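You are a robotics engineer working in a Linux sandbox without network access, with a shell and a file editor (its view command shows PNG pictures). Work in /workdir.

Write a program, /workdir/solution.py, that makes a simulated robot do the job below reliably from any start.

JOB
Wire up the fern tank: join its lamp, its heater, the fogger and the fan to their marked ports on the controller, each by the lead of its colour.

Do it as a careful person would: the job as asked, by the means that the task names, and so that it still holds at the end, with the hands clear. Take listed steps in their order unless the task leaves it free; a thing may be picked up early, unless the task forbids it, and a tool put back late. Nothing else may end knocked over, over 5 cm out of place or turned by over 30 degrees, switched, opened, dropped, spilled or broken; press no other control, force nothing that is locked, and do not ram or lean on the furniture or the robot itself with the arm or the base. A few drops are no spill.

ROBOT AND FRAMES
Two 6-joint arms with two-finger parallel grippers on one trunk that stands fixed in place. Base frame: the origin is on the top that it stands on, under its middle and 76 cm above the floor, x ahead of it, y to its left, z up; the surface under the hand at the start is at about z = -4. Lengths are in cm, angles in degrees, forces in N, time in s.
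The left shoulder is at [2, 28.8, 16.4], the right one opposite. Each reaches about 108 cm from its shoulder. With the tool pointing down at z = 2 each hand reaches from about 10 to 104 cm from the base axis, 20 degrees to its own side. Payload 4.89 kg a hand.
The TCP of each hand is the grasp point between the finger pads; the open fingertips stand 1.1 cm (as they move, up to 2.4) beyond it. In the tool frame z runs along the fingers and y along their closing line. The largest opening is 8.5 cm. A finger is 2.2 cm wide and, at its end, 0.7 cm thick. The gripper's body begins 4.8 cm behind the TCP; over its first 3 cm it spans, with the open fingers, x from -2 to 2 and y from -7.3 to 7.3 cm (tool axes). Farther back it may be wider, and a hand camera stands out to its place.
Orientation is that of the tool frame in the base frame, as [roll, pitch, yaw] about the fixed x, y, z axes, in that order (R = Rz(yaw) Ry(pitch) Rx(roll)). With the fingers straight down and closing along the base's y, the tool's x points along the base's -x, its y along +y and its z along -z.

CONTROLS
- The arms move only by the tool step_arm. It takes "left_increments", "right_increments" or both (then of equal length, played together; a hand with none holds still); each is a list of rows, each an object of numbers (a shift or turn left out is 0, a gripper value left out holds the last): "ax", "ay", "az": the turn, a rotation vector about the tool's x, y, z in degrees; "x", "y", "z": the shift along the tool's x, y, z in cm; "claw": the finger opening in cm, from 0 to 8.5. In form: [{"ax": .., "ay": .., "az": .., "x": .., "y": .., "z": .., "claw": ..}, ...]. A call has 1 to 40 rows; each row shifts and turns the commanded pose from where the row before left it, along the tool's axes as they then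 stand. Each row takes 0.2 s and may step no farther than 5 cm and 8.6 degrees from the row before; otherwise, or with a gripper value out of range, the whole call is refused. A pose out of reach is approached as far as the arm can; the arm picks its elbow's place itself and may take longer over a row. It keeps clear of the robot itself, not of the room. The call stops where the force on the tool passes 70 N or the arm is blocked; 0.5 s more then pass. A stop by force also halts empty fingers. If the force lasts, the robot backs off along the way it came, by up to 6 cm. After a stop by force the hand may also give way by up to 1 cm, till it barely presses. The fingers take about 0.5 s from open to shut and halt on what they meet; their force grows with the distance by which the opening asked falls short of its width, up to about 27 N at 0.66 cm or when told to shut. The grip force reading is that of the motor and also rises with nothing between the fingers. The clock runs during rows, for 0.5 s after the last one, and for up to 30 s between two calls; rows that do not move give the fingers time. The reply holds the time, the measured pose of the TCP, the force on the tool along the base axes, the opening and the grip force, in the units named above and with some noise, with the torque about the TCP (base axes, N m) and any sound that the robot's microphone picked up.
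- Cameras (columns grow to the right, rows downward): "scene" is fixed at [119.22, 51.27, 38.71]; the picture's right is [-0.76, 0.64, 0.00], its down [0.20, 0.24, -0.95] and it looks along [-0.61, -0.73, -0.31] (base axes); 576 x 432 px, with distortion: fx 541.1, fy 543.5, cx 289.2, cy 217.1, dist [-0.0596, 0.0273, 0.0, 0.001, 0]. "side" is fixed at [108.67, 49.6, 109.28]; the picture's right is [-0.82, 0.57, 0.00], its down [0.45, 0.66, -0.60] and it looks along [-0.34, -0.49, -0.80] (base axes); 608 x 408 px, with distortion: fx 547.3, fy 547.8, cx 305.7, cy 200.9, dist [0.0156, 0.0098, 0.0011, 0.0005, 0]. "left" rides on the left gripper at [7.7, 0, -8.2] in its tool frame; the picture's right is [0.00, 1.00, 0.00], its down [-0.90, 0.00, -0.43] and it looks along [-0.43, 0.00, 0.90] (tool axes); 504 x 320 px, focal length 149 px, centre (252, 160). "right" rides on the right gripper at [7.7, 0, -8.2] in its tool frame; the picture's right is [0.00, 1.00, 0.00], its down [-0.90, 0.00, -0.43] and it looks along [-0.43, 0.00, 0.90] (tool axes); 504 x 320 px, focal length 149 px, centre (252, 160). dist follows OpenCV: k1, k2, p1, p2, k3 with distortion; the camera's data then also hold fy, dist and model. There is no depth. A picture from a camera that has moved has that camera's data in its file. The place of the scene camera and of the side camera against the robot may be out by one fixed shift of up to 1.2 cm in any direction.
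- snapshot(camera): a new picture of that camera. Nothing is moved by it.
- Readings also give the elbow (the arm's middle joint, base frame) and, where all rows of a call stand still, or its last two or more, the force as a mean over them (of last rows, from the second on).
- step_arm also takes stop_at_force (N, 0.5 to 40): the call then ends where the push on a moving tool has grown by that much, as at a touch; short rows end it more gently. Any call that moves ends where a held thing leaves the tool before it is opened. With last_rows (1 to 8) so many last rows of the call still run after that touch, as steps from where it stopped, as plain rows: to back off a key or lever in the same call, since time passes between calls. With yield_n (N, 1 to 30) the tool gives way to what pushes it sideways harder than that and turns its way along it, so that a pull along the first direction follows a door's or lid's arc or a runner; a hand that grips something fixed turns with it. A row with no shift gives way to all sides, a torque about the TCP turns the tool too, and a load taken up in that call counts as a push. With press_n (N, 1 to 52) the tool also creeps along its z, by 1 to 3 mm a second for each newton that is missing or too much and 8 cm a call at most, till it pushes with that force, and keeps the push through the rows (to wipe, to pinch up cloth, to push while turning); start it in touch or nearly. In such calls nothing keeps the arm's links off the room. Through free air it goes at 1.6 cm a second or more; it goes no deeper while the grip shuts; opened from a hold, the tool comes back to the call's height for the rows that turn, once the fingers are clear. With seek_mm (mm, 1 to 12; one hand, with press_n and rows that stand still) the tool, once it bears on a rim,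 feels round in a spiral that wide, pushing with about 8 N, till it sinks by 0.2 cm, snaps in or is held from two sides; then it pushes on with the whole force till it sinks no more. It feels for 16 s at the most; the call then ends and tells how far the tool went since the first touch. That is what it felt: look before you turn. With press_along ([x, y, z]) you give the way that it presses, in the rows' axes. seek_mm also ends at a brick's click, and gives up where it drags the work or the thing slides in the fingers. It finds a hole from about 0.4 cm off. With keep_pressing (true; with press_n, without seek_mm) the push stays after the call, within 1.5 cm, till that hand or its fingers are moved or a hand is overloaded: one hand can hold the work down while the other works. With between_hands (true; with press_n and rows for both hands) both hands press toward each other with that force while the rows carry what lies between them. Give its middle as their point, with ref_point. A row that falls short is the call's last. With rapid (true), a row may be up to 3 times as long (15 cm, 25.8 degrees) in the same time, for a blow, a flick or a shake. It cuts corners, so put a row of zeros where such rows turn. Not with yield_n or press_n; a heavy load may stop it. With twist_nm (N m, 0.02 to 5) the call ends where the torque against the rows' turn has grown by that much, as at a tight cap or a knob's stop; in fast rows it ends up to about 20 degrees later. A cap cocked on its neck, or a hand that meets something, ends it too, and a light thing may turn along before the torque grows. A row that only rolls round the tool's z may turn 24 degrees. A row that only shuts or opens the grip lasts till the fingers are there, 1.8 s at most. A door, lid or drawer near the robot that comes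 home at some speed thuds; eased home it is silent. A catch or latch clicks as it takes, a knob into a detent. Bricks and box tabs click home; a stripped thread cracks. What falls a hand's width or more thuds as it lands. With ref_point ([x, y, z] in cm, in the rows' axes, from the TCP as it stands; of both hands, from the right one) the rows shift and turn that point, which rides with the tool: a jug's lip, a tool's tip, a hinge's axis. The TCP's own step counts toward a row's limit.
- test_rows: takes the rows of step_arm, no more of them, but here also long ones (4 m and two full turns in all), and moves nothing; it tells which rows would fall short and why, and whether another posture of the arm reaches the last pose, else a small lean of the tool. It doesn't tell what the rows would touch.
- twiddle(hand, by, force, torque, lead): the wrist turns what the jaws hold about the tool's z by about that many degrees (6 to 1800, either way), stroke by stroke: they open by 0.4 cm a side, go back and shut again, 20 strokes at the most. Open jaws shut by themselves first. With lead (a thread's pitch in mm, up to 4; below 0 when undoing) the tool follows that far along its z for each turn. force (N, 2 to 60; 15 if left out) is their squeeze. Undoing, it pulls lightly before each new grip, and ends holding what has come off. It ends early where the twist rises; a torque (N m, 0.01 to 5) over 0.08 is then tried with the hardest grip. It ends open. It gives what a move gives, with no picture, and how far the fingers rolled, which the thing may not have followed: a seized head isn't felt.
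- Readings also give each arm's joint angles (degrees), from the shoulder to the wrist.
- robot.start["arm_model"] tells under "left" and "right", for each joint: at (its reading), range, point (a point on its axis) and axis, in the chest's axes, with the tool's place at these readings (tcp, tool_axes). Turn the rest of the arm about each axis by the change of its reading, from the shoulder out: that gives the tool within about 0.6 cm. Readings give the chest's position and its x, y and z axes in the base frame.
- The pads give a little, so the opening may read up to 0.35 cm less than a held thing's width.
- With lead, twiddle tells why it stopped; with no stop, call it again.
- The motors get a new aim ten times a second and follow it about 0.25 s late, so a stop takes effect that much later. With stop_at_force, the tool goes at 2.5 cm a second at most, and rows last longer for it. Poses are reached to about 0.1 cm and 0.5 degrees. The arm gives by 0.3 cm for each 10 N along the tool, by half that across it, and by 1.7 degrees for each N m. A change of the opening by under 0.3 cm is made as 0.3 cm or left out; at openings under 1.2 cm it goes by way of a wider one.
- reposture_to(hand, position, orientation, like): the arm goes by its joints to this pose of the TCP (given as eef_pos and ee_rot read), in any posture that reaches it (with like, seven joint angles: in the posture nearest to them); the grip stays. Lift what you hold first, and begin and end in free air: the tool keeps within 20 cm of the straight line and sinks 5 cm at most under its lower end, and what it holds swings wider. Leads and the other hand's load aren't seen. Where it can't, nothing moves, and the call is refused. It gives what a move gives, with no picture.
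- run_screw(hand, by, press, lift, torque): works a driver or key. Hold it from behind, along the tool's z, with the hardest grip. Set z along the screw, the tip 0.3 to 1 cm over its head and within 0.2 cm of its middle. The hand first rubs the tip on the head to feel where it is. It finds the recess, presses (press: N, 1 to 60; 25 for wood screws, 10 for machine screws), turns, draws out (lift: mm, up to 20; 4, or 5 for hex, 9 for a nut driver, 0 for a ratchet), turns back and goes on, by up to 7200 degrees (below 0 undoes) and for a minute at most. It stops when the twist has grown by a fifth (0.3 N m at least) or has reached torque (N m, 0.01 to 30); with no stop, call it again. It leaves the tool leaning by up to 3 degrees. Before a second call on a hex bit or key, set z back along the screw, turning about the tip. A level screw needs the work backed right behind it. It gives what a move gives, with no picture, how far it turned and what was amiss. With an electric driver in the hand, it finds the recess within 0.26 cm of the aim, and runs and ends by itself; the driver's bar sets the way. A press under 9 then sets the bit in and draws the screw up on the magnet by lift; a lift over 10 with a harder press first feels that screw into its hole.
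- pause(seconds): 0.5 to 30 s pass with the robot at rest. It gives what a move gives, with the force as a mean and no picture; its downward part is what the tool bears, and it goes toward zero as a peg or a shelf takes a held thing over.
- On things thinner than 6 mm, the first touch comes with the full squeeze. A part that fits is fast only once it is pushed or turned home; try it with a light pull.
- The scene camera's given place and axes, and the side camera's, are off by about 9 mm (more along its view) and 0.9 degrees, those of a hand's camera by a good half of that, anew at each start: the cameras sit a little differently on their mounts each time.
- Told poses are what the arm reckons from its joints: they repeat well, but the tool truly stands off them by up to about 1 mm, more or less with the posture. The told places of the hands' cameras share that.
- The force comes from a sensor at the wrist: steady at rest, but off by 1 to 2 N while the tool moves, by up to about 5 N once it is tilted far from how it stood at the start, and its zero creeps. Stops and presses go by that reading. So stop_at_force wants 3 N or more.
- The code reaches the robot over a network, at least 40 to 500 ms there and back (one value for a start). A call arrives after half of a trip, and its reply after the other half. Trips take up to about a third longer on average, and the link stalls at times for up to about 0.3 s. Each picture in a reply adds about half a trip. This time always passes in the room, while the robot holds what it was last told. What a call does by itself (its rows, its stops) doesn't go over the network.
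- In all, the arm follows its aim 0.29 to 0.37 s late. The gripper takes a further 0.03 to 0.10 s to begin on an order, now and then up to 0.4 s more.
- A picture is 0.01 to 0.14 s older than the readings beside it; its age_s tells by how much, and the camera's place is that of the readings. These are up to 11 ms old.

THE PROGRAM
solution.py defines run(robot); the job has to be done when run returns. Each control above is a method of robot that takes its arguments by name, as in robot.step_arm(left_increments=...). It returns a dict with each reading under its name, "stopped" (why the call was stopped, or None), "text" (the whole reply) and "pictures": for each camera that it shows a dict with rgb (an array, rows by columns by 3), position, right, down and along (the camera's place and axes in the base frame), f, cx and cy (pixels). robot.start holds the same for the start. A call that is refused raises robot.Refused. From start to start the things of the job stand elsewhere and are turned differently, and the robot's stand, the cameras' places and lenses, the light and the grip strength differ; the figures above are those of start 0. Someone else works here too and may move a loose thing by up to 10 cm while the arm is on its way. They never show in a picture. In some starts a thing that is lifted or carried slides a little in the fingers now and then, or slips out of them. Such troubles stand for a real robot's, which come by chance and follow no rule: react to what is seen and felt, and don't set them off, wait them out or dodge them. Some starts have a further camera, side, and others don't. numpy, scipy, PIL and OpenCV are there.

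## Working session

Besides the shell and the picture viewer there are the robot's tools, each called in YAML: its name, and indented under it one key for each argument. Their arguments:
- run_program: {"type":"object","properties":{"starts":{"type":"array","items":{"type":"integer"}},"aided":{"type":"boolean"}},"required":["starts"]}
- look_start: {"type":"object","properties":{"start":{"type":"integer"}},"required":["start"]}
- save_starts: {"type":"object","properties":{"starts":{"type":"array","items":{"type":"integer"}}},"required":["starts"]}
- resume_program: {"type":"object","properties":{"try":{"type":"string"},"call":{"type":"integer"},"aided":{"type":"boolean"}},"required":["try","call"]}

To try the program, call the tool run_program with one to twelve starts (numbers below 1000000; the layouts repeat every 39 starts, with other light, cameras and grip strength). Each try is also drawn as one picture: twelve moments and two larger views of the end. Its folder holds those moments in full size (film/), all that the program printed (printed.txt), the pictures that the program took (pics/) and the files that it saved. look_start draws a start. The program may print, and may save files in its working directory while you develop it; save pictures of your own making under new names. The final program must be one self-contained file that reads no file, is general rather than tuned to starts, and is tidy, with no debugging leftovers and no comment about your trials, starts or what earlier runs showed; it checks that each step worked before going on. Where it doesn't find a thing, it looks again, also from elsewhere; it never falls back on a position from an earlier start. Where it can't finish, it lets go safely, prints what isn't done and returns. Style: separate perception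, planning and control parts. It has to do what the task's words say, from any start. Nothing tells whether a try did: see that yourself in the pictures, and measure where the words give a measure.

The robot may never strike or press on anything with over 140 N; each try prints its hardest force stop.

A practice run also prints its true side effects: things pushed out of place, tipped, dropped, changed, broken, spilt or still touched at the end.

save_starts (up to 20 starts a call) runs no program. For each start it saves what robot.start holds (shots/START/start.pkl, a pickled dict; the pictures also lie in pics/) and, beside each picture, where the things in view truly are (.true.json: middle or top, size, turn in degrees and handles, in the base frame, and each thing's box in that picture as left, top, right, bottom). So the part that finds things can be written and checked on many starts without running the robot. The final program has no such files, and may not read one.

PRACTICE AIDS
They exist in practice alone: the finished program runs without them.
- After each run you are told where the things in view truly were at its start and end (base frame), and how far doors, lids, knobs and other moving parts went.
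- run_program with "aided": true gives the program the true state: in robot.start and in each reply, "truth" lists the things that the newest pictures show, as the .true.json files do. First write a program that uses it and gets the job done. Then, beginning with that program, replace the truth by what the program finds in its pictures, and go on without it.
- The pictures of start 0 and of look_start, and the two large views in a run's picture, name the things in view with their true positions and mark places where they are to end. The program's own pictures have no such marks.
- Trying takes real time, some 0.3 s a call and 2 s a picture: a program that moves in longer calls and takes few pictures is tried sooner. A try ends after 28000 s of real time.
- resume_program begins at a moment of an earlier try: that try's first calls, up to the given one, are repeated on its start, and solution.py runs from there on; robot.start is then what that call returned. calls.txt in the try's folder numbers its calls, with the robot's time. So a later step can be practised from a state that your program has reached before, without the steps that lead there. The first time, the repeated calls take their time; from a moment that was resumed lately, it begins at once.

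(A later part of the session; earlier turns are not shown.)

```bash
cd /workdir && cat dev/lg.py dev/c.py dev/spy.py dev/fault3.py dev/mk dev/mkf; ls runs | tail -30; ls runs/041_start28
```

```text
"""python dev/lg.py run lo hi [colour]: calls of a run"""
import sys,glob,pickle,numpy as np
d=sorted(glob.glob('/workdir/runs/'+sys.argv[1]+'*'))[0];L,S=pickle.load(open(d+'/log.pkl','rb'));c=sys.argv[4] if len(sys.argv)>4 else None
h='left'
for i,(n,k,o,tag) in enumerate(L,1):
    if n=='step_arm': h='left' if 'left_increments' in k else 'right'
    if int(sys.argv[2])<=i<=int(sys.argv[3]):
        P=[t for t in o.get('truth',[]) if c and t['name']==c+' barrel plug']
        p=min(P,key=lambda t:np.linalg.norm(np.array(t['centre'])-o.get(h+'_eef_pos',last))) if P else None
        if n=='snapshot': print(i,'snap',p and (p['centre'],p['tilt']));continue
        last=o[h+'_eef_pos']
        print(i,tag,len(k.get(h+'_increments',[])),{a:b for a,b in k.items() if 'incr' not in a and a!='press_along'},o['t'],*[o.get(h+'_'+a) for a in('eef_pos','ee_rot','contact_force','torque','width')],o.get('heard') or '',o.get(f'the {h} tool went since the first touch',''),(o['stopped'] or '')[:90],p and (p['centre'],p['tilt']))
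    elif n=='step_arm': last=o[h+'_eef_pos']
"""python dev/c.py run cols scale call... : montage of the snapshots of these calls (lo:hi allowed)"""
import sys,glob,pickle
from PIL import Image,ImageDraw
import numpy as np
d=sorted(glob.glob('/workdir/runs/'+sys.argv[1]+'*'))[0];cols=int(sys.argv[2]);k=float(sys.argv[3]);L,S=pickle.load(open(d+'/log.pkl','rb'));I=[]
for a in sys.argv[4:]:
    if a[0]=='f':
        f=glob.glob(d+'/film/%02d_*'%int(a[1:]))[0];I.append((Image.open(f).convert('RGB'),f.split('/')[-1]));continue
    lo,hi=map(int,(a+':'+a).split(':')[:2])
    for i in range(lo,min(hi,len(L))+1):
        n,kw,o,tag=L[i-1]
        if n=='snapshot': I.append((Image.fromarray(np.asarray(o['pictures'][kw['camera']]['rgb'])[...,:3].astype('u1')),f'{i} {tag}'))
I=[(i.resize((int(i.width*k),int(i.height*k)),Image.BICUBIC),t) for i,t in I]
w=max(i.width for i,_ in I);h=max(i.height for i,_ in I);M=Image.new('RGB',(w*min(cols,len(I)),h*((len(I)+cols-1)//cols)))
for n,(i,t) in enumerate(I):
    ImageDraw.Draw(i).text((3,3),t,fill='white',stroke_width=1,stroke_fill='black');M.paste(i,((n%cols)*w,(n//cols)*h))
M.save('/workdir/dev/z.png')


# ---- development harness ----
import pickle,traceback,time
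np.set_printoptions(precision=1,suppress=True,linewidth=170)
def _f(a): return ','.join(f'{v:.1f}' for v in np.ravel(a))
class Spy:
    def __init__(s,r): s.r=r;s.start=r.start;s.Refused=r.Refused;s.log=[];s.T={};s.truth=[];s.tag='';s.t=0;s.job=None;s.inh=None;s.dev={};s.slid=[]
    def __getattr__(s,n):
        def f(**k):
            o=getattr(s.r,n)(**k);s.log.append((n,k,o,s.tag));s.truth=o.get('truth',[]);s.t=o.get('t',s.t)
            for t in s.truth:
                s.T[t['name']]=t
                if t['name'] in('fogger','airing fan','controller','fern tank','climate set board'):
                    c=np.append(t['centre'],t['yaw']);p=s.dev.setdefault(t['name'],c)
                    if np.abs(c-p)[:3].max()>.9 or abs(wrap(c[3]-p[3]))>4: print(f' MOVED #{len(s.log)}',s.tag,t['name'],_f(c-p));s.dev[t['name']]=c
            if n=='step_arm':
                if o.get('heard') or o['stopped'] or 'leant' in o['text']:
                    if not('stop_at_force' in k and o.get('heard')=='snap'): print(f' ! #{len(s.log)}',s.tag,o.get('heard') or '',str(o['stopped'] or '').replace('stopped in ','')[:7],'leant'*('leant' in o['text']))
                h=s.job and(s.job.left if 'left_increments' in k else s.job.right)
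                if h and h.held is not None:
                    P=Pose(np.array(o[h.side+'_eef_pos']),Rotation.from_euler('xyz',o[h.side+'_ee_rot'],degrees=True).as_matrix()).carrying(h.held);t=_near(s,h.colour,P.position)
                    if t:
                        e=np.append((t['centre']-P.position)@P.axes,abs(t['tilt']-90)-abs(np.degrees(np.arcsin(P.axes[2,0]))))
                        if 'stop_at_force' not in k and o[h.side+'_width']<2 and np.abs((e-(s.inh if s.inh is not None else 0))/[.45,.3,.25,6]).max()>1: s.inh=e;s.slid.append(f'SLID #{len(s.log)} {s.tag} {_f(e)}')
                        if s.inh is None: s.inh=e
                elif h: s.inh=None
            return o
        return f
def _near(spy,c,p):
    P=[t for t in spy.truth if t['name']==c+' barrel plug']
    return min(P,key=lambda t:np.linalg.norm(t['centre']-p)) if P else None
def _wrap(cls,name,after=None):
    f=getattr(cls,name)
    def g(self,*a,**k):
        old=SPY.tag;SPY.tag=name
        try: r=f(self,*a,**k)
        finally: SPY.tag=old
        if after: after(self,a,r)
        return r
    setattr(cls,name,g)
_run=run
def run(robot):
    global SPY
    SPY=spy=Spy(robot);S={'views':[],'notes':spy.slid}
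    look=Hand.look
    def look2(h):
        v=look(h);S['views'].append((len(spy.log),h.side,spy.tag,v.position,v.axes,h.opening));return v
    Hand.look=look2
    def note(*a): S['notes'].append(f'#{len(spy.log)} {spy.t:.0f}s '+' '.join(map(str,a)))
    def made(j,a,r): spy.job=j
    def found(j,a,r):
        p=r[0]
        if p is None: return
        t=_near(spy,p.colour,p.middle);e=t and (t['centre']-p.middle)@level(p.heading)
        note('found',p.colour,_f(j.bench.local(p.middle)[:2]),f'{wrap(p.heading-j.bench.heading):.0f} sc {p.score:.2f}',t and (_f(e),t['tilt']))
        if t and(np.abs(e).max()>.5 or abs(t['tilt']-90)>5): S['notes'][-1]+=' ODD'
    def picked(j,a,r): note('held',r,_f(a[0].held.position),a[0].opening,spy.inh is not None and _f(spy.inh))
    def inserted(j,a,r):
        s=a[1];t=_near(spy,s.colour,s.hole);note('in',s.name,t and (_f((t['centre']-s.hole)@level(s.heading)),t['tilt']))
    def sighted(j,a,r):
        t=spy.T.get('controller');S['bench']=(j.bench.origin,j.bench.heading)
        if t: note('sighted',a[0].side,_f(a[0].mount.position),_f(turn_between(CAMERA_AXES,a[0].mount.axes)),'ports',_f((np.mean([s.hole for s in j.bench.ports.values()],0)-t['centre'])@level(t['yaw']-180)-[0,5,-.1]))
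    _wrap(Job,'__init__',made);_wrap(Job,'sight_in',sighted);_wrap(Job,'lay_down',lambda j,a,r:note('laid',_f(j.bench.local(r))))
    _wrap(Job,'drag_clear',lambda j,a,r:print(f' DRAG #{len(spy.log)}'));_wrap(Job,'inspect');_wrap(Job,'aim');_wrap(Job,'draw_out');_wrap(Job,'park');_wrap(Job,'find',found);_wrap(Job,'pick',picked);_wrap(Job,'insert',inserted)
    try: _run(spy)
    except Exception: print(traceback.format_exc()[-400:])
    finally:
        print('end',spy.t,'s',len(spy.log),'calls; filled',spy.job.bench and sum(s.filled for s in spy.job.bench.sockets))
        open('notes.txt','w').write('\n'.join(S['notes'])+'\n')
        pickle.dump((spy.log,S),open('log.pkl','wb'))

_run3=run
def run(robot):
    global blend_fits
    aim=Job.aim;seen=set();sg=1 if int(abs(robot.start['left_eef_pos'][0]*100))%2 else -1
    def aim2(j,h,s):
        aim(j,h,s)
        if s.name in seen: s.heading=j.bench.heading-90
        elif s.name in YAW: s.heading+=sg*YAW[s.name];print(' FAKE YAW',s.name,sg*YAW[s.name],len(SPY.log))
        seen.add(s.name)
    Job.aim=aim2
    bf=blend_fits;led=set()
    def bf2(a,b):
        p=bf(a,b)
        if p.colour in LEAD and p.colour not in led: led.add(p.colour);p.middle=p.middle+.98*level(p.heading)[:,0];print(f' FAKE LEAD #{len(SPY.log)}',p.colour)
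        return p
    blend_fits=bf2
    db=Hand.draw_back
    def db2(h,p,u):
        r=db(h,p,u);print(' DRAW',len(SPY.log),r,_f(h.force-u));return r
    Hand.draw_back=db2
    _run3(robot)
#!/bin/sh
cd /workdir; cat src/[a-e]_*.py dev/spy.py > solution.py; python -c "import solution"
#!/bin/bash
cd /workdir; (cat src/[a-e]_*.py dev/spy.py; echo "$1"; cat dev/fault.py) > solution.py
034_start18
034_start21
035_start1
035_start12
035_start19
035_start5
036_start1
036_start2
036_start3
036_start4
037_start0
037_start10
037_start12
037_start2
037_start6
037_start9
038_start11
038_start13
038_start14
038_start26
039_start22
039_start23
039_start24
039_start25
039_start28
039_start59
040_start28
041_start10
041_start28
041_start3
calls.txt
film
film.png
log.pkl
notes.txt
pics
printed.txt
solution.py
```

```bash
cd /workdir && head -30 runs/041_start28/notes.txt; python dev/lg.py 041_start28 72 135 yellow
```

```text
#19 28s sighted left 7.8,0.5,-8.6 0.1,0.4,-0.3 ports -0.0,-0.3,-0.1
#44 85s sighted right 8.2,0.2,-7.6 -0.3,0.2,-0.1 ports 0.1,0.0,0.0
#48 90s found red 20.2,15.3 1 sc 0.74 ('-0.1,0.0,0.1', 90)
#55 104s held True -0.1,-0.0,2.5 1.32 -0.2,0.1,-0.0,-0.4
#67 130s in heater ('-1.3,-0.1,-0.2', 92)
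#71 134s found yellow 20.3,8.4 2 sc 0.65 ('-0.1,0.1,0.1', 90)
SLID #78 pick -1.1,0.0,0.0,0.7
#78 148s held True -0.1,0.0,2.5 1.28 -1.1,0.0,0.0,0.7
SLID #99 insert -1.3,-0.1,-0.5,3.4
SLID #104 insert -1.1,0.0,-0.2,5.8
#107 200s in lamp ('-2.2,-0.1,-0.3', 95)
#115 221s found yellow -19.5,9.1 -160 sc 0.65 ('-0.1,-0.1,0.1', 90)
#122 234s held False 0.1,-0.0,2.9 1.32 -0.1,0.0,0.0,0.6
#130 246s laid -15.5,7.0,-2.2
#134 252s found yellow -15.5,6.8 -157 sc 0.65 ('-0.2,-0.1,0.1', 89)
#140 264s held True -0.0,0.0,2.5 1.28 -0.1,-0.0,-0.0,2.6
#148 280s in controller's lamp port ('-1.4,0.0,-0.0', 91)
#152 286s found red -25.7,14.7 -171 sc 0.75 ('-0.1,-0.1,0.1', 90)
#159 298s held True -0.1,-0.0,2.5 1.32 -0.1,-0.0,0.0,-0.0
#171 325s in controller's heater port ('-1.3,-0.1,-0.1', 90)
#175 331s found green -36.1,10.4 -179 sc 0.87 ('-0.2,-0.1,0.1', 90)
#182 345s held True -0.1,-0.0,2.5 1.32 -0.1,0.0,0.0,-0.0
#192 367s laid -38.0,13.0,-2.3
#196 372s found green -12.3,13.0 -67 sc 0.86 ('-0.0,0.1,0.1', 90)
#202 383s held True -0.0,0.0,2.5 1.32 -0.1,0.0,0.1,1.0
#225 433s in controller's fan port ('-1.8,0.3,-0.1', 92)
#229 439s found blue -35.9,3.5 -177 sc 0.88 ('-0.2,-0.1,0.1', 90)
#236 452s held False 0.0,-0.0,2.7 1.32 0.1,0.0,-0.0,-3.3
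SLID #239 lay_down 0.0,0.0,0.1,3.7
#246 475s laid -32.0,9.0,-2.3
72 pick 16 {} 139.0 [91.28, -14.79, 4.28] [-179.8, 29.9, 177.5] [0.8, 0.6, -0.5] [-0.12, 0.11, -0.06] 2.4    ([92.5, -14.7, -2.3], 90)
73 pick 1 {} 140.1 [91.28, -14.8, 4.27] [-179.8, 29.9, 177.4] [0.7, 0.5, -0.6] [-0.1, 0.1, -0.06] 2.79    ([92.5, -14.7, -2.3], 90)
74 snap ([92.5, -14.7, -2.3], 90)
75 pick 5 {} 142.5 [92.29, -14.69, 0.6] [180.0, 30.3, 178.8] [0.9, 0.7, -0.3] [-0.11, 0.14, -0.04] 2.79    ([92.5, -14.7, -2.3], 90)
76 pick 5 {'stop_at_force': 5.0} 144.4 [92.22, -14.73, -0.19] [-179.8, 29.9, 178.9] [0.6, 0.6, -0.7] [-0.1, 0.09, -0.04] 2.79    ([92.5, -14.7, -2.3], 90)
77 pick 1 {} 145.7 [92.22, -14.74, -0.2] [179.8, 29.7, 178.3] [0.9, 0.5, -0.6] [-0.07, 0.12, -0.04] 1.28    ([92.5, -14.7, -2.3], 90)
78 pick 5 {} 147.6 [92.28, -14.71, 4.24] [-179.6, 30.0, 179.1] [0.5, 0.6, -1.9] [-0.09, 0.01, -0.05] 1.28    ([92.6, -14.7, 2.1], 91)
79 aim 8 {} 150.1 [92.24, -14.72, 19.59] [179.8, 30.0, 178.8] [0.9, 0.5, -0.9] [-0.07, 0.13, -0.05] 1.28    ([92.5, -14.7, 17.5], 91)
80 aim 16 {} 154.3 [91.42, -16.23, 20.4] [151.7, 26.8, 72.0] [1.2, 0.4, 0.1] [-0.09, 0.17, -0.1] 1.32    ([92.3, -16.6, 18.4], 91)
81 snap ([92.3, -16.6, 18.4], 91)
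82 aim 6 {} 156.8 [84.85, -15.74, 18.49] [168.5, 28.8, 79.9] [1.1, 0.5, 0.4] [-0.07, 0.13, -0.1] 1.32    ([85.2, -16.0, 16.4], 90)
83 snap ([85.2, -16.0, 16.4], 90)
84 insert 8 {} 159.8 [88.92, -17.55, 15.54] [162.7, 28.7, 77.3] [1.0, 0.3, 0.4] [-0.05, 0.15, -0.1] 1.32    ([89.4, -17.8, 13.5], 90)
85 insert 17 {'stop_at_force': 18.0} 164.1 [88.65, -20.2, 15.59] [162.9, 27.8, 77.9] [2.0, 14.9, 0.2] [0.28, 0.13, 0.03] 1.28    ([89.2, -20.5, 13.5], 89)
86 insert 1 {} 165.2 [88.67, -20.18, 15.58] [162.8, 28.3, 77.5] [0.1, 7.6, 1.2] [0.04, 0.19, -0.1] 1.28    ([89.2, -20.5, 13.5], 90)
87 insert 1 {} 166.9 [88.63, -19.98, 15.56] [163.0, 28.1, 77.8] [0.8, 3.7, -0.7] [0.03, 0.15, -0.04] 1.87    ([89.2, -20.2, 13.3], 94)
88 insert 2 {} 168.2 [88.78, -19.71, 15.54] [162.7, 28.5, 77.2] [0.6, -0.2, 0.5] [-0.01, 0.09, -0.04] 1.91    ([89.2, -20.2, 13.3], 94)
89 insert 1 {} 169.5 [88.75, -19.69, 15.52] [162.8, 28.5, 77.2] [-0.8, 0.4, 0.5] [-0.02, 0.11, -0.06] 1.32    ([89.3, -20.2, 13.3], 93)
90 insert 7 {'stop_at_force': 18.0} 171.9 [88.69, -19.78, 15.52] [162.9, 28.0, 78.1] [-0.3, 7.0, 0.4] [0.06, 0.1, -0.05] 1.32   stopped in row 7 (right hand): the force on the tool changed by as much as was asked; the  ([89.3, -20.3, 13.3], 93)
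91 insert 6 {'stop_at_force': 18.0} 174.0 [88.67, -20.29, 15.88] [162.9, 27.7, 77.9] [2.8, 20.4, 4.3] [0.39, 0.12, 0.05] 1.32    ([89.2, -20.8, 13.6], 93)
92 insert 1 {} 175.1 [88.68, -20.3, 15.88] [162.8, 28.4, 77.6] [1.4, 10.4, 6.3] [0.04, 0.09, 0.0] 1.32    ([89.2, -20.8, 13.6], 93)
93 insert 1 {} 176.2 [88.68, -20.18, 15.81] [163.0, 28.5, 77.5] [-0.9, 9.1, 4.4] [0.02, 0.12, -0.06] 1.32    ([89.2, -20.7, 13.6], 93)
94 insert 11 {'stop_at_force': 8.0} 178.0 [88.73, -19.66, 15.52] [163.0, 28.9, 77.4] [-0.8, -0.1, 1.2] [-0.1, 0.17, -0.13] 1.32   stopped in row 5 (right hand): the force on the tool changed by as much as was asked; the  ([89.3, -20.2, 13.3], 94)
95 insert 3 {} 179.5 [88.92, -18.84, 15.59] [162.6, 28.6, 77.6] [0.7, -0.2, 0.2] [-0.04, 0.08, -0.03] 1.32    ([89.5, -19.4, 13.3], 94)
96 insert 11 {'stop_at_force': 18.0} 182.6 [88.55, -20.33, 16.01] [162.7, 28.1, 77.8] [-4.5, 13.8, 7.2] [0.03, 0.27, -0.2] 1.32    ([89.1, -20.8, 13.8], 93)
97 insert 1 {} 183.8 [88.55, -20.29, 15.98] [162.7, 28.3, 77.7] [-3.5, 10.3, 6.2] [-0.06, 0.24, -0.18] 1.32    ([89.1, -20.8, 13.7], 93)
98 insert 1 {} 184.8 [88.58, -20.07, 15.89] [162.8, 28.4, 77.7] [-3.4, 10.0, 5.6] [-0.01, 0.22, -0.17] 1.32    ([89.2, -20.6, 13.6], 94)
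99 insert 1 {} 187.1 [88.59, -19.79, 15.76] [162.6, 28.0, 78.1] [1.2, -0.1, 0.7] [0.02, 0.18, -0.09] 1.91    ([89.2, -19.9, 13.2], 94)
100 insert 2 {} 188.4 [88.86, -19.65, 15.59] [162.7, 28.7, 77.4] [1.1, 0.0, 0.3] [-0.03, 0.13, -0.09] 1.91    ([89.2, -19.9, 13.2], 95)
101 insert 1 {} 189.7 [88.77, -19.61, 15.57] [163.0, 28.7, 77.4] [-1.7, 1.2, 0.8] [0.01, 0.24, -0.18] 1.41    ([89.3, -19.9, 13.2], 94)
102 insert 7 {'stop_at_force': 18.0} 192.0 [88.64, -20.49, 15.99] [162.7, 28.3, 77.6] [-1.6, 11.5, 7.8] [-0.03, 0.19, -0.12] 1.36    ([89.2, -20.8, 13.7], 95)
103 insert 3 {'stop_at_force': 18.0} 193.5 [88.57, -20.65, 16.03] [162.9, 27.8, 77.8] [-1.7, 21.4, 7.6] [0.19, 0.17, -0.06] 1.36    ([89.2, -20.9, 13.7], 95)
104 insert 1 {} 194.6 [88.58, -20.62, 15.99] [162.8, 28.4, 77.5] [-3.4, 11.3, 7.8] [-0.04, 0.21, -0.15] 1.36    ([89.2, -20.9, 13.7], 96)
105 insert 1 {} 195.7 [88.62, -20.4, 15.86] [162.9, 28.5, 77.6] [-2.1, 10.2, 6.7] [0.01, 0.19, -0.13] 1.36    ([89.2, -20.7, 13.6], 96)
106 insert 1 {} 198.0 [88.51, -19.89, 15.59] [163.1, 27.9, 78.4] [-0.4, 5.1, -2.2] [0.11, 0.14, 0.03] 2.4    ([89.2, -20.0, 13.2], 95)
107 insert 6 {} 200.2 [89.23, -17.97, 19.01] [162.4, 28.9, 76.2] [0.7, -0.1, 0.8] [0.02, 0.11, -0.08] 2.44    ([89.2, -20.0, 13.2], 95)
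108 park 5 {} 202.2 [84.34, -12.67, 19.96] [168.3, 29.7, 80.0] [0.8, -0.2, 1.0] [0.06, 0.12, -0.06] 2.44    ([89.2, -20.0, 13.2], 95)
109 park 18 {} 206.7 [92.03, 0.05, 23.72] [132.9, -17.9, 91.9] [1.1, 1.1, -2.4] [-0.03, -0.1, -0.08] 2.44    ([89.2, -20.0, 13.2], 95)
110 park 17 {} 211.0 [101.55, -35.2, 23.55] [132.8, -18.5, 70.2] [1.5, 1.7, -1.6] [-0.21, 0.03, -0.21] 2.44    ([89.2, -20.0, 13.2], 95)
111  18 {} 215.5 [47.97, 9.96, 21.88] [179.9, 9.5, 89.9] [0.5, 0.8, -0.2] [-0.12, 0.08, -0.04] 2.0    ([53.0, -11.1, -2.3], 90)
112 find 11 {} 218.7 [46.42, -10.94, 8.15] [-180.0, 12.1, 85.6] [0.7, -0.1, -0.1] [0.0, 0.1, -0.04] 2.0    ([53.0, -11.1, -2.3], 90)
113 snap ([53.0, -11.1, -2.3], 90)
114 find 6 {} 221.2 [56.41, -11.43, 7.98] [-179.8, 12.0, 86.1] [0.0, 0.1, -0.5] [-0.04, -0.01, -0.02] 2.0    ([53.0, -11.1, -2.3], 90)
115 snap ([53.0, -11.1, -2.3], 90)
116 pick 13 {} 225.2 [54.17, -10.89, 4.64] [179.9, 30.1, 15.8] [0.8, 0.5, -0.5] [-0.08, 0.11, 0.02] 2.0    ([53.0, -11.1, -2.3], 90)
117 pick 1 {} 226.5 [54.16, -10.88, 4.62] [-180.0, 30.1, 15.8] [0.3, 0.5, -0.2] [-0.07, 0.03, 0.03] 2.79    ([53.0, -11.1, -2.3], 90)
118 snap ([53.0, -11.1, -2.3], 90)
119 pick 5 {} 228.8 [54.2, -10.76, 1.05] [179.6, 30.1, 16.5] [0.8, 0.1, -0.2] [-0.02, 0.08, -0.01] 2.79    ([53.0, -11.1, -2.3], 90)
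120 pick 6 {'stop_at_force': 5.0} 230.9 [54.19, -10.82, 0.18] [-179.9, 29.8, 16.7] [0.7, 1.0, -0.6] [-0.14, 0.1, 0.06] 2.79    ([53.0, -11.1, -2.3], 90)
121 pick 1 {} 232.1 [54.2, -10.82, 0.19] [-179.9, 29.8, 16.7] [1.0, 0.7, -0.1] [-0.1, 0.12, 0.03] 1.32    ([53.0, -11.2, -2.3], 90)
122 pick 5 {} 234.0 [54.19, -10.81, 4.6] [-180.0, 30.2, 16.7] [0.7, 1.1, -1.0] [-0.16, 0.13, 0.04] 1.32    ([53.0, -11.2, 2.1], 91)
123 lay_down 5 {} 235.9 [56.22, -6.52, 6.99] [179.8, 14.9, 16.7] [0.8, 0.0, -0.2] [-0.02, 0.09, -0.01] 1.32    ([55.7, -6.7, 4.2], 75)
124 snap ([55.7, -6.7, 4.2], 75)
125 lay_down 5 {} 238.2 [53.01, -9.29, 7.01] [179.9, 14.9, 16.6] [1.0, 0.6, -0.9] [-0.08, 0.15, 0.0] 1.32    ([52.5, -9.4, 4.2], 75)
126 snap ([52.5, -9.4, 4.3], 75)
127 lay_down 6 {} 240.8 [58.05, -13.19, 2.63] [-179.8, 29.7, 17.1] [0.7, 1.1, -0.5] [-0.16, 0.11, 0.06] 1.32    ([56.8, -13.5, 0.1], 90)
128 lay_down 7 {'stop_at_force': 5.0} 243.1 [58.0, -13.2, 0.34] [-179.8, 29.6, 16.6] [0.6, 0.3, -0.2] [-0.05, 0.07, 0.02] 1.32    ([56.8, -13.5, -2.2], 90)
129 lay_down 1 {} 244.4 [57.99, -13.2, 0.33] [-179.8, 29.6, 16.6] [0.4, 0.5, -0.1] [-0.08, 0.03, 0.04] 2.79    ([56.8, -13.7, -2.3], 89)
130 lay_down 6 {} 246.4 [58.01, -13.19, 5.19] [-179.9, 30.2, 16.6] [1.5, 0.8, -0.8] [-0.11, 0.22, 0.01] 2.79    ([56.8, -13.7, -2.3], 89)
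131 find 13 {} 250.0 [61.8, -12.0, 8.0] [179.9, 12.0, 85.7] [-0.2, 0.0, -0.5] [-0.03, -0.04, -0.01] 2.79    ([56.8, -13.7, -2.3], 89)
132 snap ([56.8, -13.7, -2.3], 89)
133 find 6 {} 252.4 [51.9, -11.19, 8.06] [179.9, 12.0, 85.7] [0.8, -0.1, -0.2] [0.02, 0.1, -0.04] 2.79    ([56.8, -13.7, -2.3], 89)
134 snap ([56.8, -13.7, -2.3], 89)
135 pick 12 {} 256.2 [58.0, -13.39, 4.21] [179.6, 30.2, 19.1] [0.9, 0.4, -0.3] [-0.06, 0.13, 0.0] 2.79    ([56.8, -13.7, -2.3], 89)
```

View /workdir/runs/041_start28/film.png

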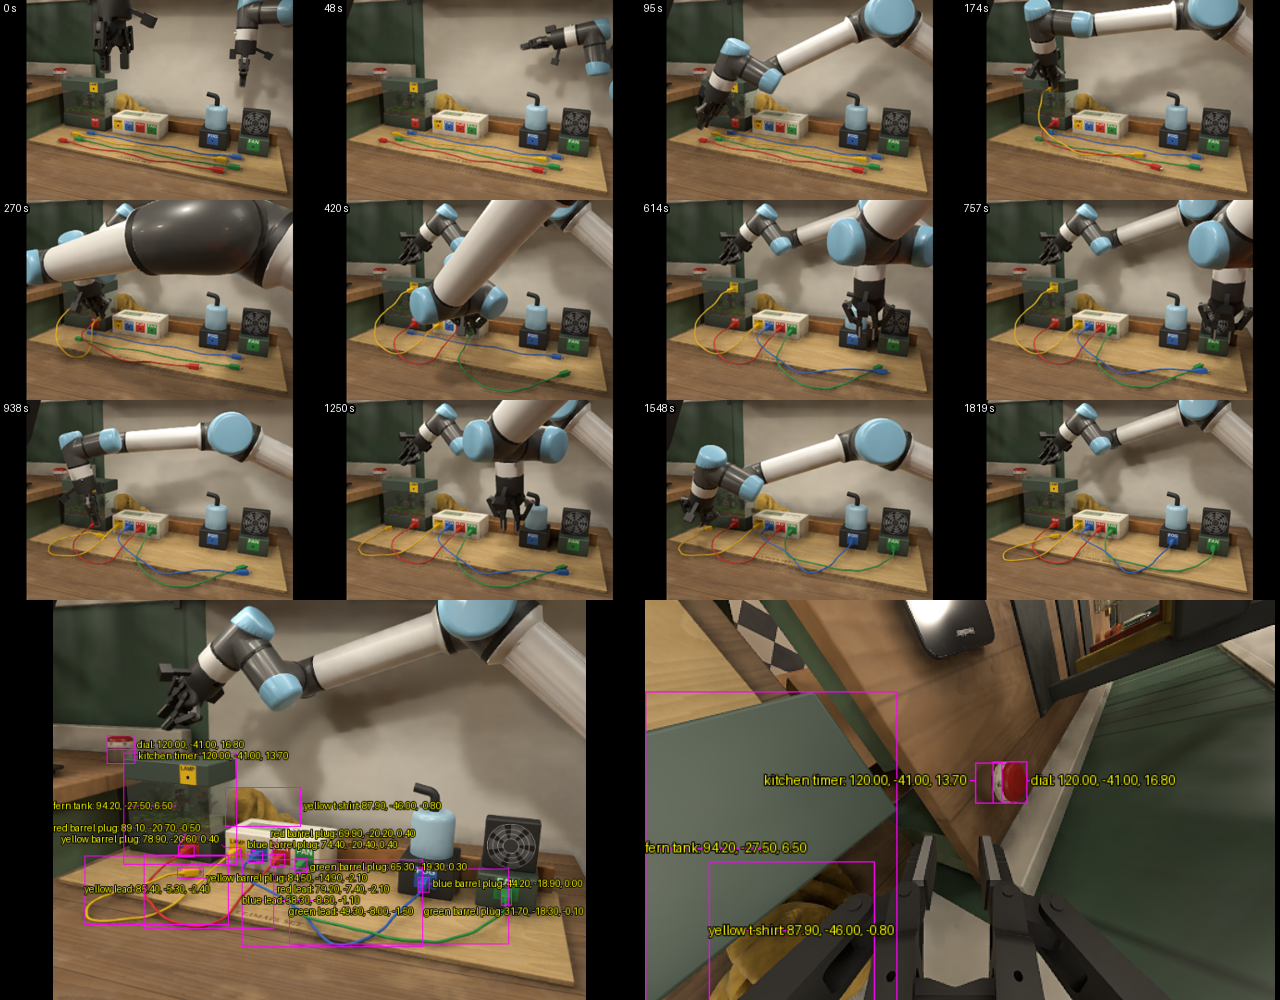

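```bash
cd /workdir && grep -n "yellow\|lamp\|SLID #[5-9]\|held" runs/041_start28/notes.txt | awk -F'#' '{split($2,a," "); if (a[1]>500) print}' | head -40; python dev/lg.py 041_start28 560 575 yellow; python dev/lg.py 041_start28 603 615 yellow
```

```text
55:#530 927s found yellow 11.0,5.9 -20 sc 0.50 ('-0.7,0.9,0.5', 71) ODD
56:SLID #539 pick 0.5,-0.1,0.5,17.5
57:#539 946s held False -0.3,-0.0,2.2 1.32 0.5,-0.1,0.5,17.5
59:#551 967s found yellow 11.0,6.8 -137 sc 0.62 ('-0.0,-0.2,0.4', 77) ODD
60:SLID #563 pick 0.1,0.0,0.3,11.2
61:#563 988s held True 0.1,-0.0,2.6 1.32 0.1,0.0,0.3,11.2
63:#585 1028s found yellow 12.2,6.8 -129 sc 0.62 ('-0.2,-0.3,0.4', 77) ODD
64:SLID #597 pick -0.2,-0.1,0.3,10.8
65:#597 1048s held True 0.1,-0.0,2.6 1.32 -0.2,-0.1,0.3,10.8
66:SLID #607 insert 0.3,-13.4,-10.4,0.4
67:SLID #608 insert 0.6,-13.2,-10.1,0.6
68:SLID #611 insert -0.6,-13.3,-10.2,0.8
69:SLID #614 insert 4.5,-14.0,-12.9,0.9
70:#620 1088s found yellow 27.4,4.5 -94 sc 0.58 ('-0.4,-0.3,0.1', 86)
71:#630 1129s found yellow 27.4,4.5 -94 sc 0.58 ('-0.4,-0.3,0.1', 86)
72:#640 1166s found yellow 27.4,4.6 -93 sc 0.58 ('-0.4,-0.3,0.1', 88)
73:#650 1200s found yellow 27.4,4.5 -93 sc 0.57 ('-0.4,-0.3,0.1', 88)
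78:#703 1319s held False 0.4,0.0,3.4 1.28 -0.1,-0.0,0.0,-0.0
81:#721 1349s held True -0.1,-0.0,2.5 1.32 -0.1,0.0,0.1,1.0
84:#744 1392s held True -0.0,-0.0,2.5 1.28 -0.1,0.0,0.1,-0.1
86:#801 1494s found yellow 27.4,4.5 -91 sc 0.57 ('-0.4,-0.2,0.1', 89)
87:#811 1528s found yellow 27.4,4.6 -92 sc 0.57 ('-0.4,-0.3,0.1', 89)
88:#821 1563s found yellow 27.4,4.6 -92 sc 0.58 ('-0.4,-0.3,0.1', 89)
89:#831 1612s found yellow 26.3,12.1 -69 sc 0.63 ('-0.2,-0.2,0.1', 88)
90:#841 1636s found yellow 18.7,12.1 -100 sc 0.64 ('-0.1,-0.2,0.1', 90)
91:#848 1649s held False 0.1,-0.0,2.8 1.36 0.0,-0.0,0.0,-3.3
92:SLID #849 lay_down -0.1,-0.0,0.1,4.0
94:#860 1666s found yellow 12.3,10.9 -109 sc 0.65 ('-0.1,-0.1,0.2', 81) ODD
95:SLID #867 pick -0.0,-0.0,0.3,7.3
96:#867 1677s held True 0.0,-0.0,2.7 1.32 -0.0,-0.0,0.3,7.3
97:SLID #877 insert -1.1,-0.2,-0.8,4.5
98:SLID #878 insert -0.8,-0.2,-0.4,4.8
99:SLID #886 lay_down -0.8,0.0,-0.4,-9.3
100:SLID #890 lay_down -0.8,0.0,-0.4,9.9
102:#897 1727s found yellow 12.4,7.7 -124 sc 0.64 ('-0.1,-0.2,0.2', 80) ODD
103:#904 1739s held True -0.0,-0.0,2.6 1.32 -0.1,0.0,0.2,4.9
104:SLID #914 insert -0.9,-0.3,-0.8,4.6
105:SLID #915 insert -0.6,-0.2,-0.5,4.9
106:SLID #923 lay_down -0.6,-0.0,-0.5,-8.1
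107:SLID #927 lay_down -0.6,0.0,-0.4,8.5
560 pick 8 {} 982.5 [83.25, -14.28, 0.79] [174.3, 29.8, 64.5] [0.5, 0.2, 1.4] [-0.01, 0.01, -0.03] 2.79    ([83.0, -15.5, -2.0], 77)
561 pick 6 {'stop_at_force': 5.0} 984.6 [83.39, -14.41, -0.1] [174.1, 30.1, 64.7] [0.8, 0.4, 1.4] [-0.02, 0.04, -0.06] 2.79    ([83.0, -15.5, -2.0], 77)
562 pick 1 {} 985.9 [83.36, -14.45, -0.01] [174.1, 30.2, 64.7] [1.2, 0.3, 3.2] [-0.03, -0.01, -0.04] 1.32    ([83.0, -15.7, -2.0], 77)
563 pick 5 {} 987.8 [83.03, -14.25, 4.3] [174.5, 29.7, 64.9] [0.4, 0.4, 1.0] [-0.03, -0.01, -0.04] 1.32    ([82.7, -15.5, 2.3], 77)
564 aim 8 {} 990.4 [82.93, -14.19, 19.5] [157.0, 28.1, 56.2] [0.8, 0.4, 0.8] [-0.05, 0.06, -0.09] 1.32    ([83.1, -15.7, 17.6], 78)
565 aim 6 {} 992.6 [84.9, -15.66, 18.91] [174.4, 27.7, 82.9] [0.0, 0.7, 0.8] [-0.08, -0.02, -0.01] 1.32    ([85.0, -16.9, 16.9], 75)
566 snap ([85.0, -16.9, 16.9], 75)
567 aim 6 {} 995.0 [90.84, -16.07, 20.6] [151.9, 25.3, 73.1] [1.2, 1.3, 0.6] [-0.18, 0.17, -0.15] 1.32    ([91.6, -17.4, 18.8], 77)
568 snap ([91.6, -17.4, 18.8], 77)
569 insert 8 {} 998.0 [88.76, -17.72, 15.87] [163.4, 27.1, 78.0] [1.0, 1.1, 0.7] [-0.16, 0.16, -0.14] 1.32    ([89.2, -19.0, 13.9], 76)
570 insert 17 {'stop_at_force': 18.0} 1002.1 [88.44, -19.6, 16.39] [163.0, 25.9, 78.6] [3.2, 5.7, -1.4] [0.05, 0.11, -0.03] 1.32   stopped in row 17 (right hand): the force on the tool changed by as much as was asked; the ([88.9, -20.8, 14.4], 75)
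571 insert 8 {'stop_at_force': 18.0} 1004.7 [88.36, -20.11, 16.74] [162.8, 24.8, 79.2] [2.2, 5.4, -1.3] [0.01, 0.05, -0.01] 1.28   stopped in row 8 (right hand): the force on the tool changed by as much as was asked; the  ([88.8, -21.3, 14.8], 73)
572 insert 11 {'stop_at_force': 8.0} 1007.8 [88.76, -17.18, 17.31] [163.2, 27.3, 77.6] [1.1, 0.6, 0.9] [-0.08, 0.16, -0.1] 1.28    ([89.2, -18.5, 15.4], 76)
573 insert 4 {} 1009.5 [88.96, -15.68, 18.8] [163.2, 27.2, 78.1] [1.0, 0.3, 0.6] [-0.08, 0.1, -0.08] 1.28    ([89.4, -17.0, 16.9], 76)
574 lay_down 10 {} 1012.5 [93.13, -9.24, 7.03] [159.0, 14.0, 80.5] [1.1, 0.4, 0.8] [-0.08, 0.19, -0.05] 1.28    ([93.8, -10.0, 4.9], 64)
575 snap ([93.8, -10.0, 4.9], 64)
603 insert 8 {} 1058.2 [88.78, -17.58, 15.78] [163.3, 26.4, 78.0] [1.0, 0.5, 0.7] [-0.08, 0.14, -0.08] 1.32    ([89.2, -18.6, 13.8], 75)
604 insert 17 {'stop_at_force': 18.0} 1062.5 [88.45, -20.44, 16.63] [162.7, 26.2, 78.0] [2.0, 12.8, 12.5] [-0.18, 0.05, 0.0] 1.32    ([88.9, -21.4, 14.7], 78)
605 insert 1 {} 1063.6 [88.46, -20.17, 16.48] [162.9, 26.2, 78.0] [1.8, 11.5, 10.9] [-0.16, 0.05, 0.0] 1.32    ([88.9, -21.2, 14.5], 78)
606 insert 1 {} 1064.7 [88.49, -20.03, 16.41] [162.9, 26.2, 78.1] [2.0, 10.6, 9.1] [-0.07, 0.07, 0.01] 1.32    ([88.9, -21.0, 14.5], 78)
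607 insert 1 {} 1066.9 [88.43, -19.83, 16.31] [162.8, 25.9, 78.5] [0.9, 0.8, 1.0] [-0.14, 0.12, -0.1] 1.87    ([78.9, -20.5, 0.4], 91)
608 insert 2 {} 1068.2 [88.56, -19.54, 15.84] [163.3, 26.2, 78.2] [0.6, 0.3, 1.1] [-0.04, 0.09, -0.06] 1.91    ([78.9, -20.5, 0.4], 91)
609 insert 1 {} 1069.7 [88.55, -19.52, 15.83] [163.0, 26.6, 78.1] [0.8, 0.4, 0.8] [-0.08, 0.11, -0.08] 0.0    ([78.9, -20.5, 0.4], 91)
610 insert 8 {'stop_at_force': 18.0} 1072.2 [88.43, -20.85, 16.17] [162.8, 26.4, 78.1] [2.6, 9.0, 5.7] [-0.09, 0.11, -0.03] 0.0    ([78.9, -20.5, 0.4], 91)
611 insert 1 {} 1073.3 [88.44, -20.72, 16.1] [162.9, 26.3, 78.1] [1.1, 8.5, 4.3] [-0.05, 0.09, -0.03] 0.0    ([78.9, -20.5, 0.4], 91)
612 insert 1 {} 1074.4 [88.45, -20.62, 16.04] [163.0, 26.3, 78.1] [-0.8, 8.0, 3.2] [-0.01, 0.09, -0.08] 0.0    ([78.9, -20.5, 0.4], 91)
613 insert 12 {'stop_at_force': 8.0} 1077.7 [88.81, -17.22, 17.11] [163.3, 26.8, 77.8] [1.0, 0.5, 0.7] [-0.08, 0.08, -0.09] 0.0    ([78.9, -20.5, 0.4], 91)
614 insert 4 {} 1079.4 [88.89, -15.49, 18.81] [163.2, 26.7, 78.3] [0.8, 0.2, 0.9] [-0.05, 0.1, -0.08] 0.0    ([78.9, -20.5, 0.4], 91)
615  1 {} 1080.7 [88.89, -15.49, 18.8] [163.2, 26.7, 78.3] [1.0, 0.1, 0.9] [-0.03, 0.14, -0.09] 2.79    ([78.9, -20.5, 0.4], 91)
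```

```bash
cd /workdir && diff old/src_039/d_ctrl.py src/d_ctrl.py; diff old/src_039/e_job.py src/e_job.py; diff old/src_039/b_perc.py src/b_perc.py
```

```text
9a10
> PULL_FORCE = 8.0
14a16,17
> # Turns about the plug's axes, each from where the one before ended.
> ROCK_SWINGS = [(0, 6, 0), (0, -12, 0), (0, 6, 6), (0, 0, -12), (0, 0, 6)]
32c35
<         self.held, self.colour = None, None
---
>         self.held, self.colour, self.latched = None, None, False
46a50,53
>     def force(self):
>         return self.reading("contact_force")
> 
>     @property
54,57d60
<     @property
<     def heard_snap(self):
<         return "snap" in str(self.reply.get("heard"))
< 
62a66,68
>         heard = str(self.reply.get("heard"))
>         if "snap" in heard or "pop" in heard:
>             self.latched = heard.rfind("snap") > heard.rfind("pop")
165,168c171,185
<         """Press the held plug on while swinging it up and down about its tip."""
<         swings = [0.0] * 3 + [1.5] * 4 + [-1.5] * 8 + [1.5] * 4 + [0.0] * 2
<         self.step([{"ay": swing} for swing in swings], press_n=ROCK_FORCE, press_along=self.held.axes[:, 0].tolist(),
<                   ref_point=self.held.points(PLUG_TIP).tolist())
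---
>         """Press the held plug on while swinging it about its tip, one way after another, until it snaps in."""
>         for swing in ROCK_SWINGS:
>             row = dict(zip(("ax", "ay", "az"), map(float, self.held.axes @ swing / 8)))
>             self.step([row] * 8 + [{"x": 0.0}] * 2, press_n=ROCK_FORCE, press_along=self.held.axes[:, 0].tolist(),
>                       ref_point=self.held.points(PLUG_TIP).tolist())
>             if self.latched or not self.holds_plug:
>                 return
> 
>     def ease_off(self):
>         """Take most of the push off the held plug."""
>         axis = self.held.axes[:, 0]
>         for _ in range(2):
>             load = -self.force @ self.pose.axes @ axis
>             if load > 8:
>                 self.step([shift_row(-ARM_GIVE * (load - 4) * axis)])
172d188
<         shift = distance * self.held.axes[:, 0]
174c190
<         self.step([shift_row(-shift / 2)] * 2)
---
>         self.step([shift_row(-distance / 2 * self.held.axes[:, 0])] * 2)
178c194,195
<         """Push the held plug into a socket, with a second go if it sticks; tell whether it was heard to snap in."""
---
>         """Push the held plug into a socket, with further goes if it sticks; tell whether it was heard to snap in."""
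>         self.latched = False
180,184c197,203
<         if not self.heard_snap and self.holds_plug:
<             if self.depth(socket, [-PAD_HALF_WIDTH, 0, fingertip_reach(PLUG_WIDTH)]) > -0.2:
<                 self.grip_farther_back(0.7)
<                 self.push(socket)
<             elif socket.hole[2] > TIPPING_HEIGHT:
---
>         self.ease_off()
>         fingers_touch = self.depth(socket, [-PAD_HALF_WIDTH, 0, fingertip_reach(PLUG_WIDTH)]) > -0.25
>         if not self.latched and self.holds_plug and fingers_touch:
>             self.grip_farther_back(0.9)
>             self.push(socket)
>         if not self.latched and self.holds_plug:
>             if socket.hole[2] > TIPPING_HEIGHT:
188,193c207,213
<         snapped = self.heard_snap
<         axis = self.held.axes[:, 0]
<         force = -self.reading("contact_force") @ self.pose.axes @ axis
<         if force > 8:
<             self.step([shift_row(-ARM_GIVE * (force - 4) * axis)])
<         return snapped
---
>         self.ease_off()
>         return self.latched
> 
>     def draw_back(self, poses, unloaded):
>         """Draw the held plug back and up; tell whether it came free, rather than stick or bring the device along."""
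>         stopped = self.step(self.rows_through(poses, 0.5, 5.0), stop_at_force=PULL_FORCE)
>         return not self.holds_plug or not stopped and np.linalg.norm(self.force - unloaded) < 2.5
190,195c190
<         """Plug the held plug into a socket and leave it there."""
<         held = hand.held
< 
<         def at(offset, roll):
<             return holding_pose(held, socket.hole + level(socket.heading) @ offset, socket.heading, roll)
< 
---
>         """Plug the held plug into a socket and leave it there; a plug that sticks half way is left too."""
199,200c194,195
<         roll = hand.planner.least_roll(lambda roll: [at([1.2, 0, 0], roll), at([-3, 0, 3], roll)])
<         approach = [at([-2.5, 0, 2.0], roll), at([-1.7, 0, 0.3], roll)]
---
>         at = hand.planner.way_in(hand.held, socket)
>         approach = [at(-2.5, 0, 2.0)]
202,204c197,205
<             hand.follow([*approach, at([-1.0, across, up], roll)], 1.2)
<             if hand.push_home(socket):
<                 socket.filled = True
---
>             hand.follow([*approach, at(-1.7, 0, 0.3), at(-1.0, across, up)], 1.2)
>             unloaded, approach = hand.force, []
>             socket.filled = hand.push_home(socket)
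>             entered = hand.depth(socket, hand.held.points(PLUG_TIP)) > BARREL_LENGTH / 2
>             stuck = not socket.filled and not hand.draw_back([at(-1.3, across, up), at(-1.6, 0, 1.5)], unloaded)
>             if stuck:
>                 hand.move(at(0.3, across, up))
>                 socket.filled = hand.push_home(socket)
>             if socket.filled or stuck:
206c207
<                 hand.move(at([-1.5, 0, 3.5], roll))
---
>                 hand.move(at(-1.5, 0, 3.5))
208,209c209
<             approach = [at([-1.3, across, up], roll)]
<             if not hand.holds_plug or hand.depth(socket, held.points(PLUG_TIP)) > BARREL_LENGTH / 2:
---
>             if entered or not hand.holds_plug:
211c211
<         hand.follow([*approach, at([-3, 0, 3], roll)], 1.2)
---
>         hand.follow([at(-3, 0, 3)], 1.2)
220c220
<         for sightings in (2, 2, 2, 1):
---
>         for sightings, noise in ((2, 12), (2, 3), (2, 3), (1, 3)):
234c234,235
<             self.bench.move_device(socket, hole, measure_heading(views, Socket(socket.colour, hole, socket.heading)))
---
>             heading = measure_heading(views, Socket(socket.colour, hole, socket.heading), noise)
>             self.bench.move_device(socket, hole, heading)
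353,355c353,356
<     axis, gap = level(close.heading)[:, 0], earlier.middle - close.middle
<     if np.linalg.norm(gap) < 0.9:
<         close.middle = close.middle + 0.7 * (gap @ axis) * axis
---
>     axes = level(close.heading)
>     along, across, _ = (earlier.middle - close.middle) @ axes
>     if abs(along) < 1.6 and abs(across) < 0.8 and abs(wrap(close.heading - earlier.heading)) < 25:
>         close.middle = close.middle + 0.85 * along * axes[:, 0]
422,423c423,424
< def measure_heading(views, socket):
<     """The way into a socket, from the direction of its label's lower edge; a small change is taken for noise."""
---
> def measure_heading(views, socket, noise):
>     """The way into a socket, from the direction of its label's lower edge; a change within `noise` is ignored."""
433c434
<     return best if abs(best - socket.heading) > 3 else socket.heading
---
>     return best if abs(best - socket.heading) > noise else socket.heading
446c447
<             bench.move_device(socket, found.hole, measure_heading(views, found))
---
>             bench.move_device(socket, found.hole, measure_heading(views, found, 0))
```

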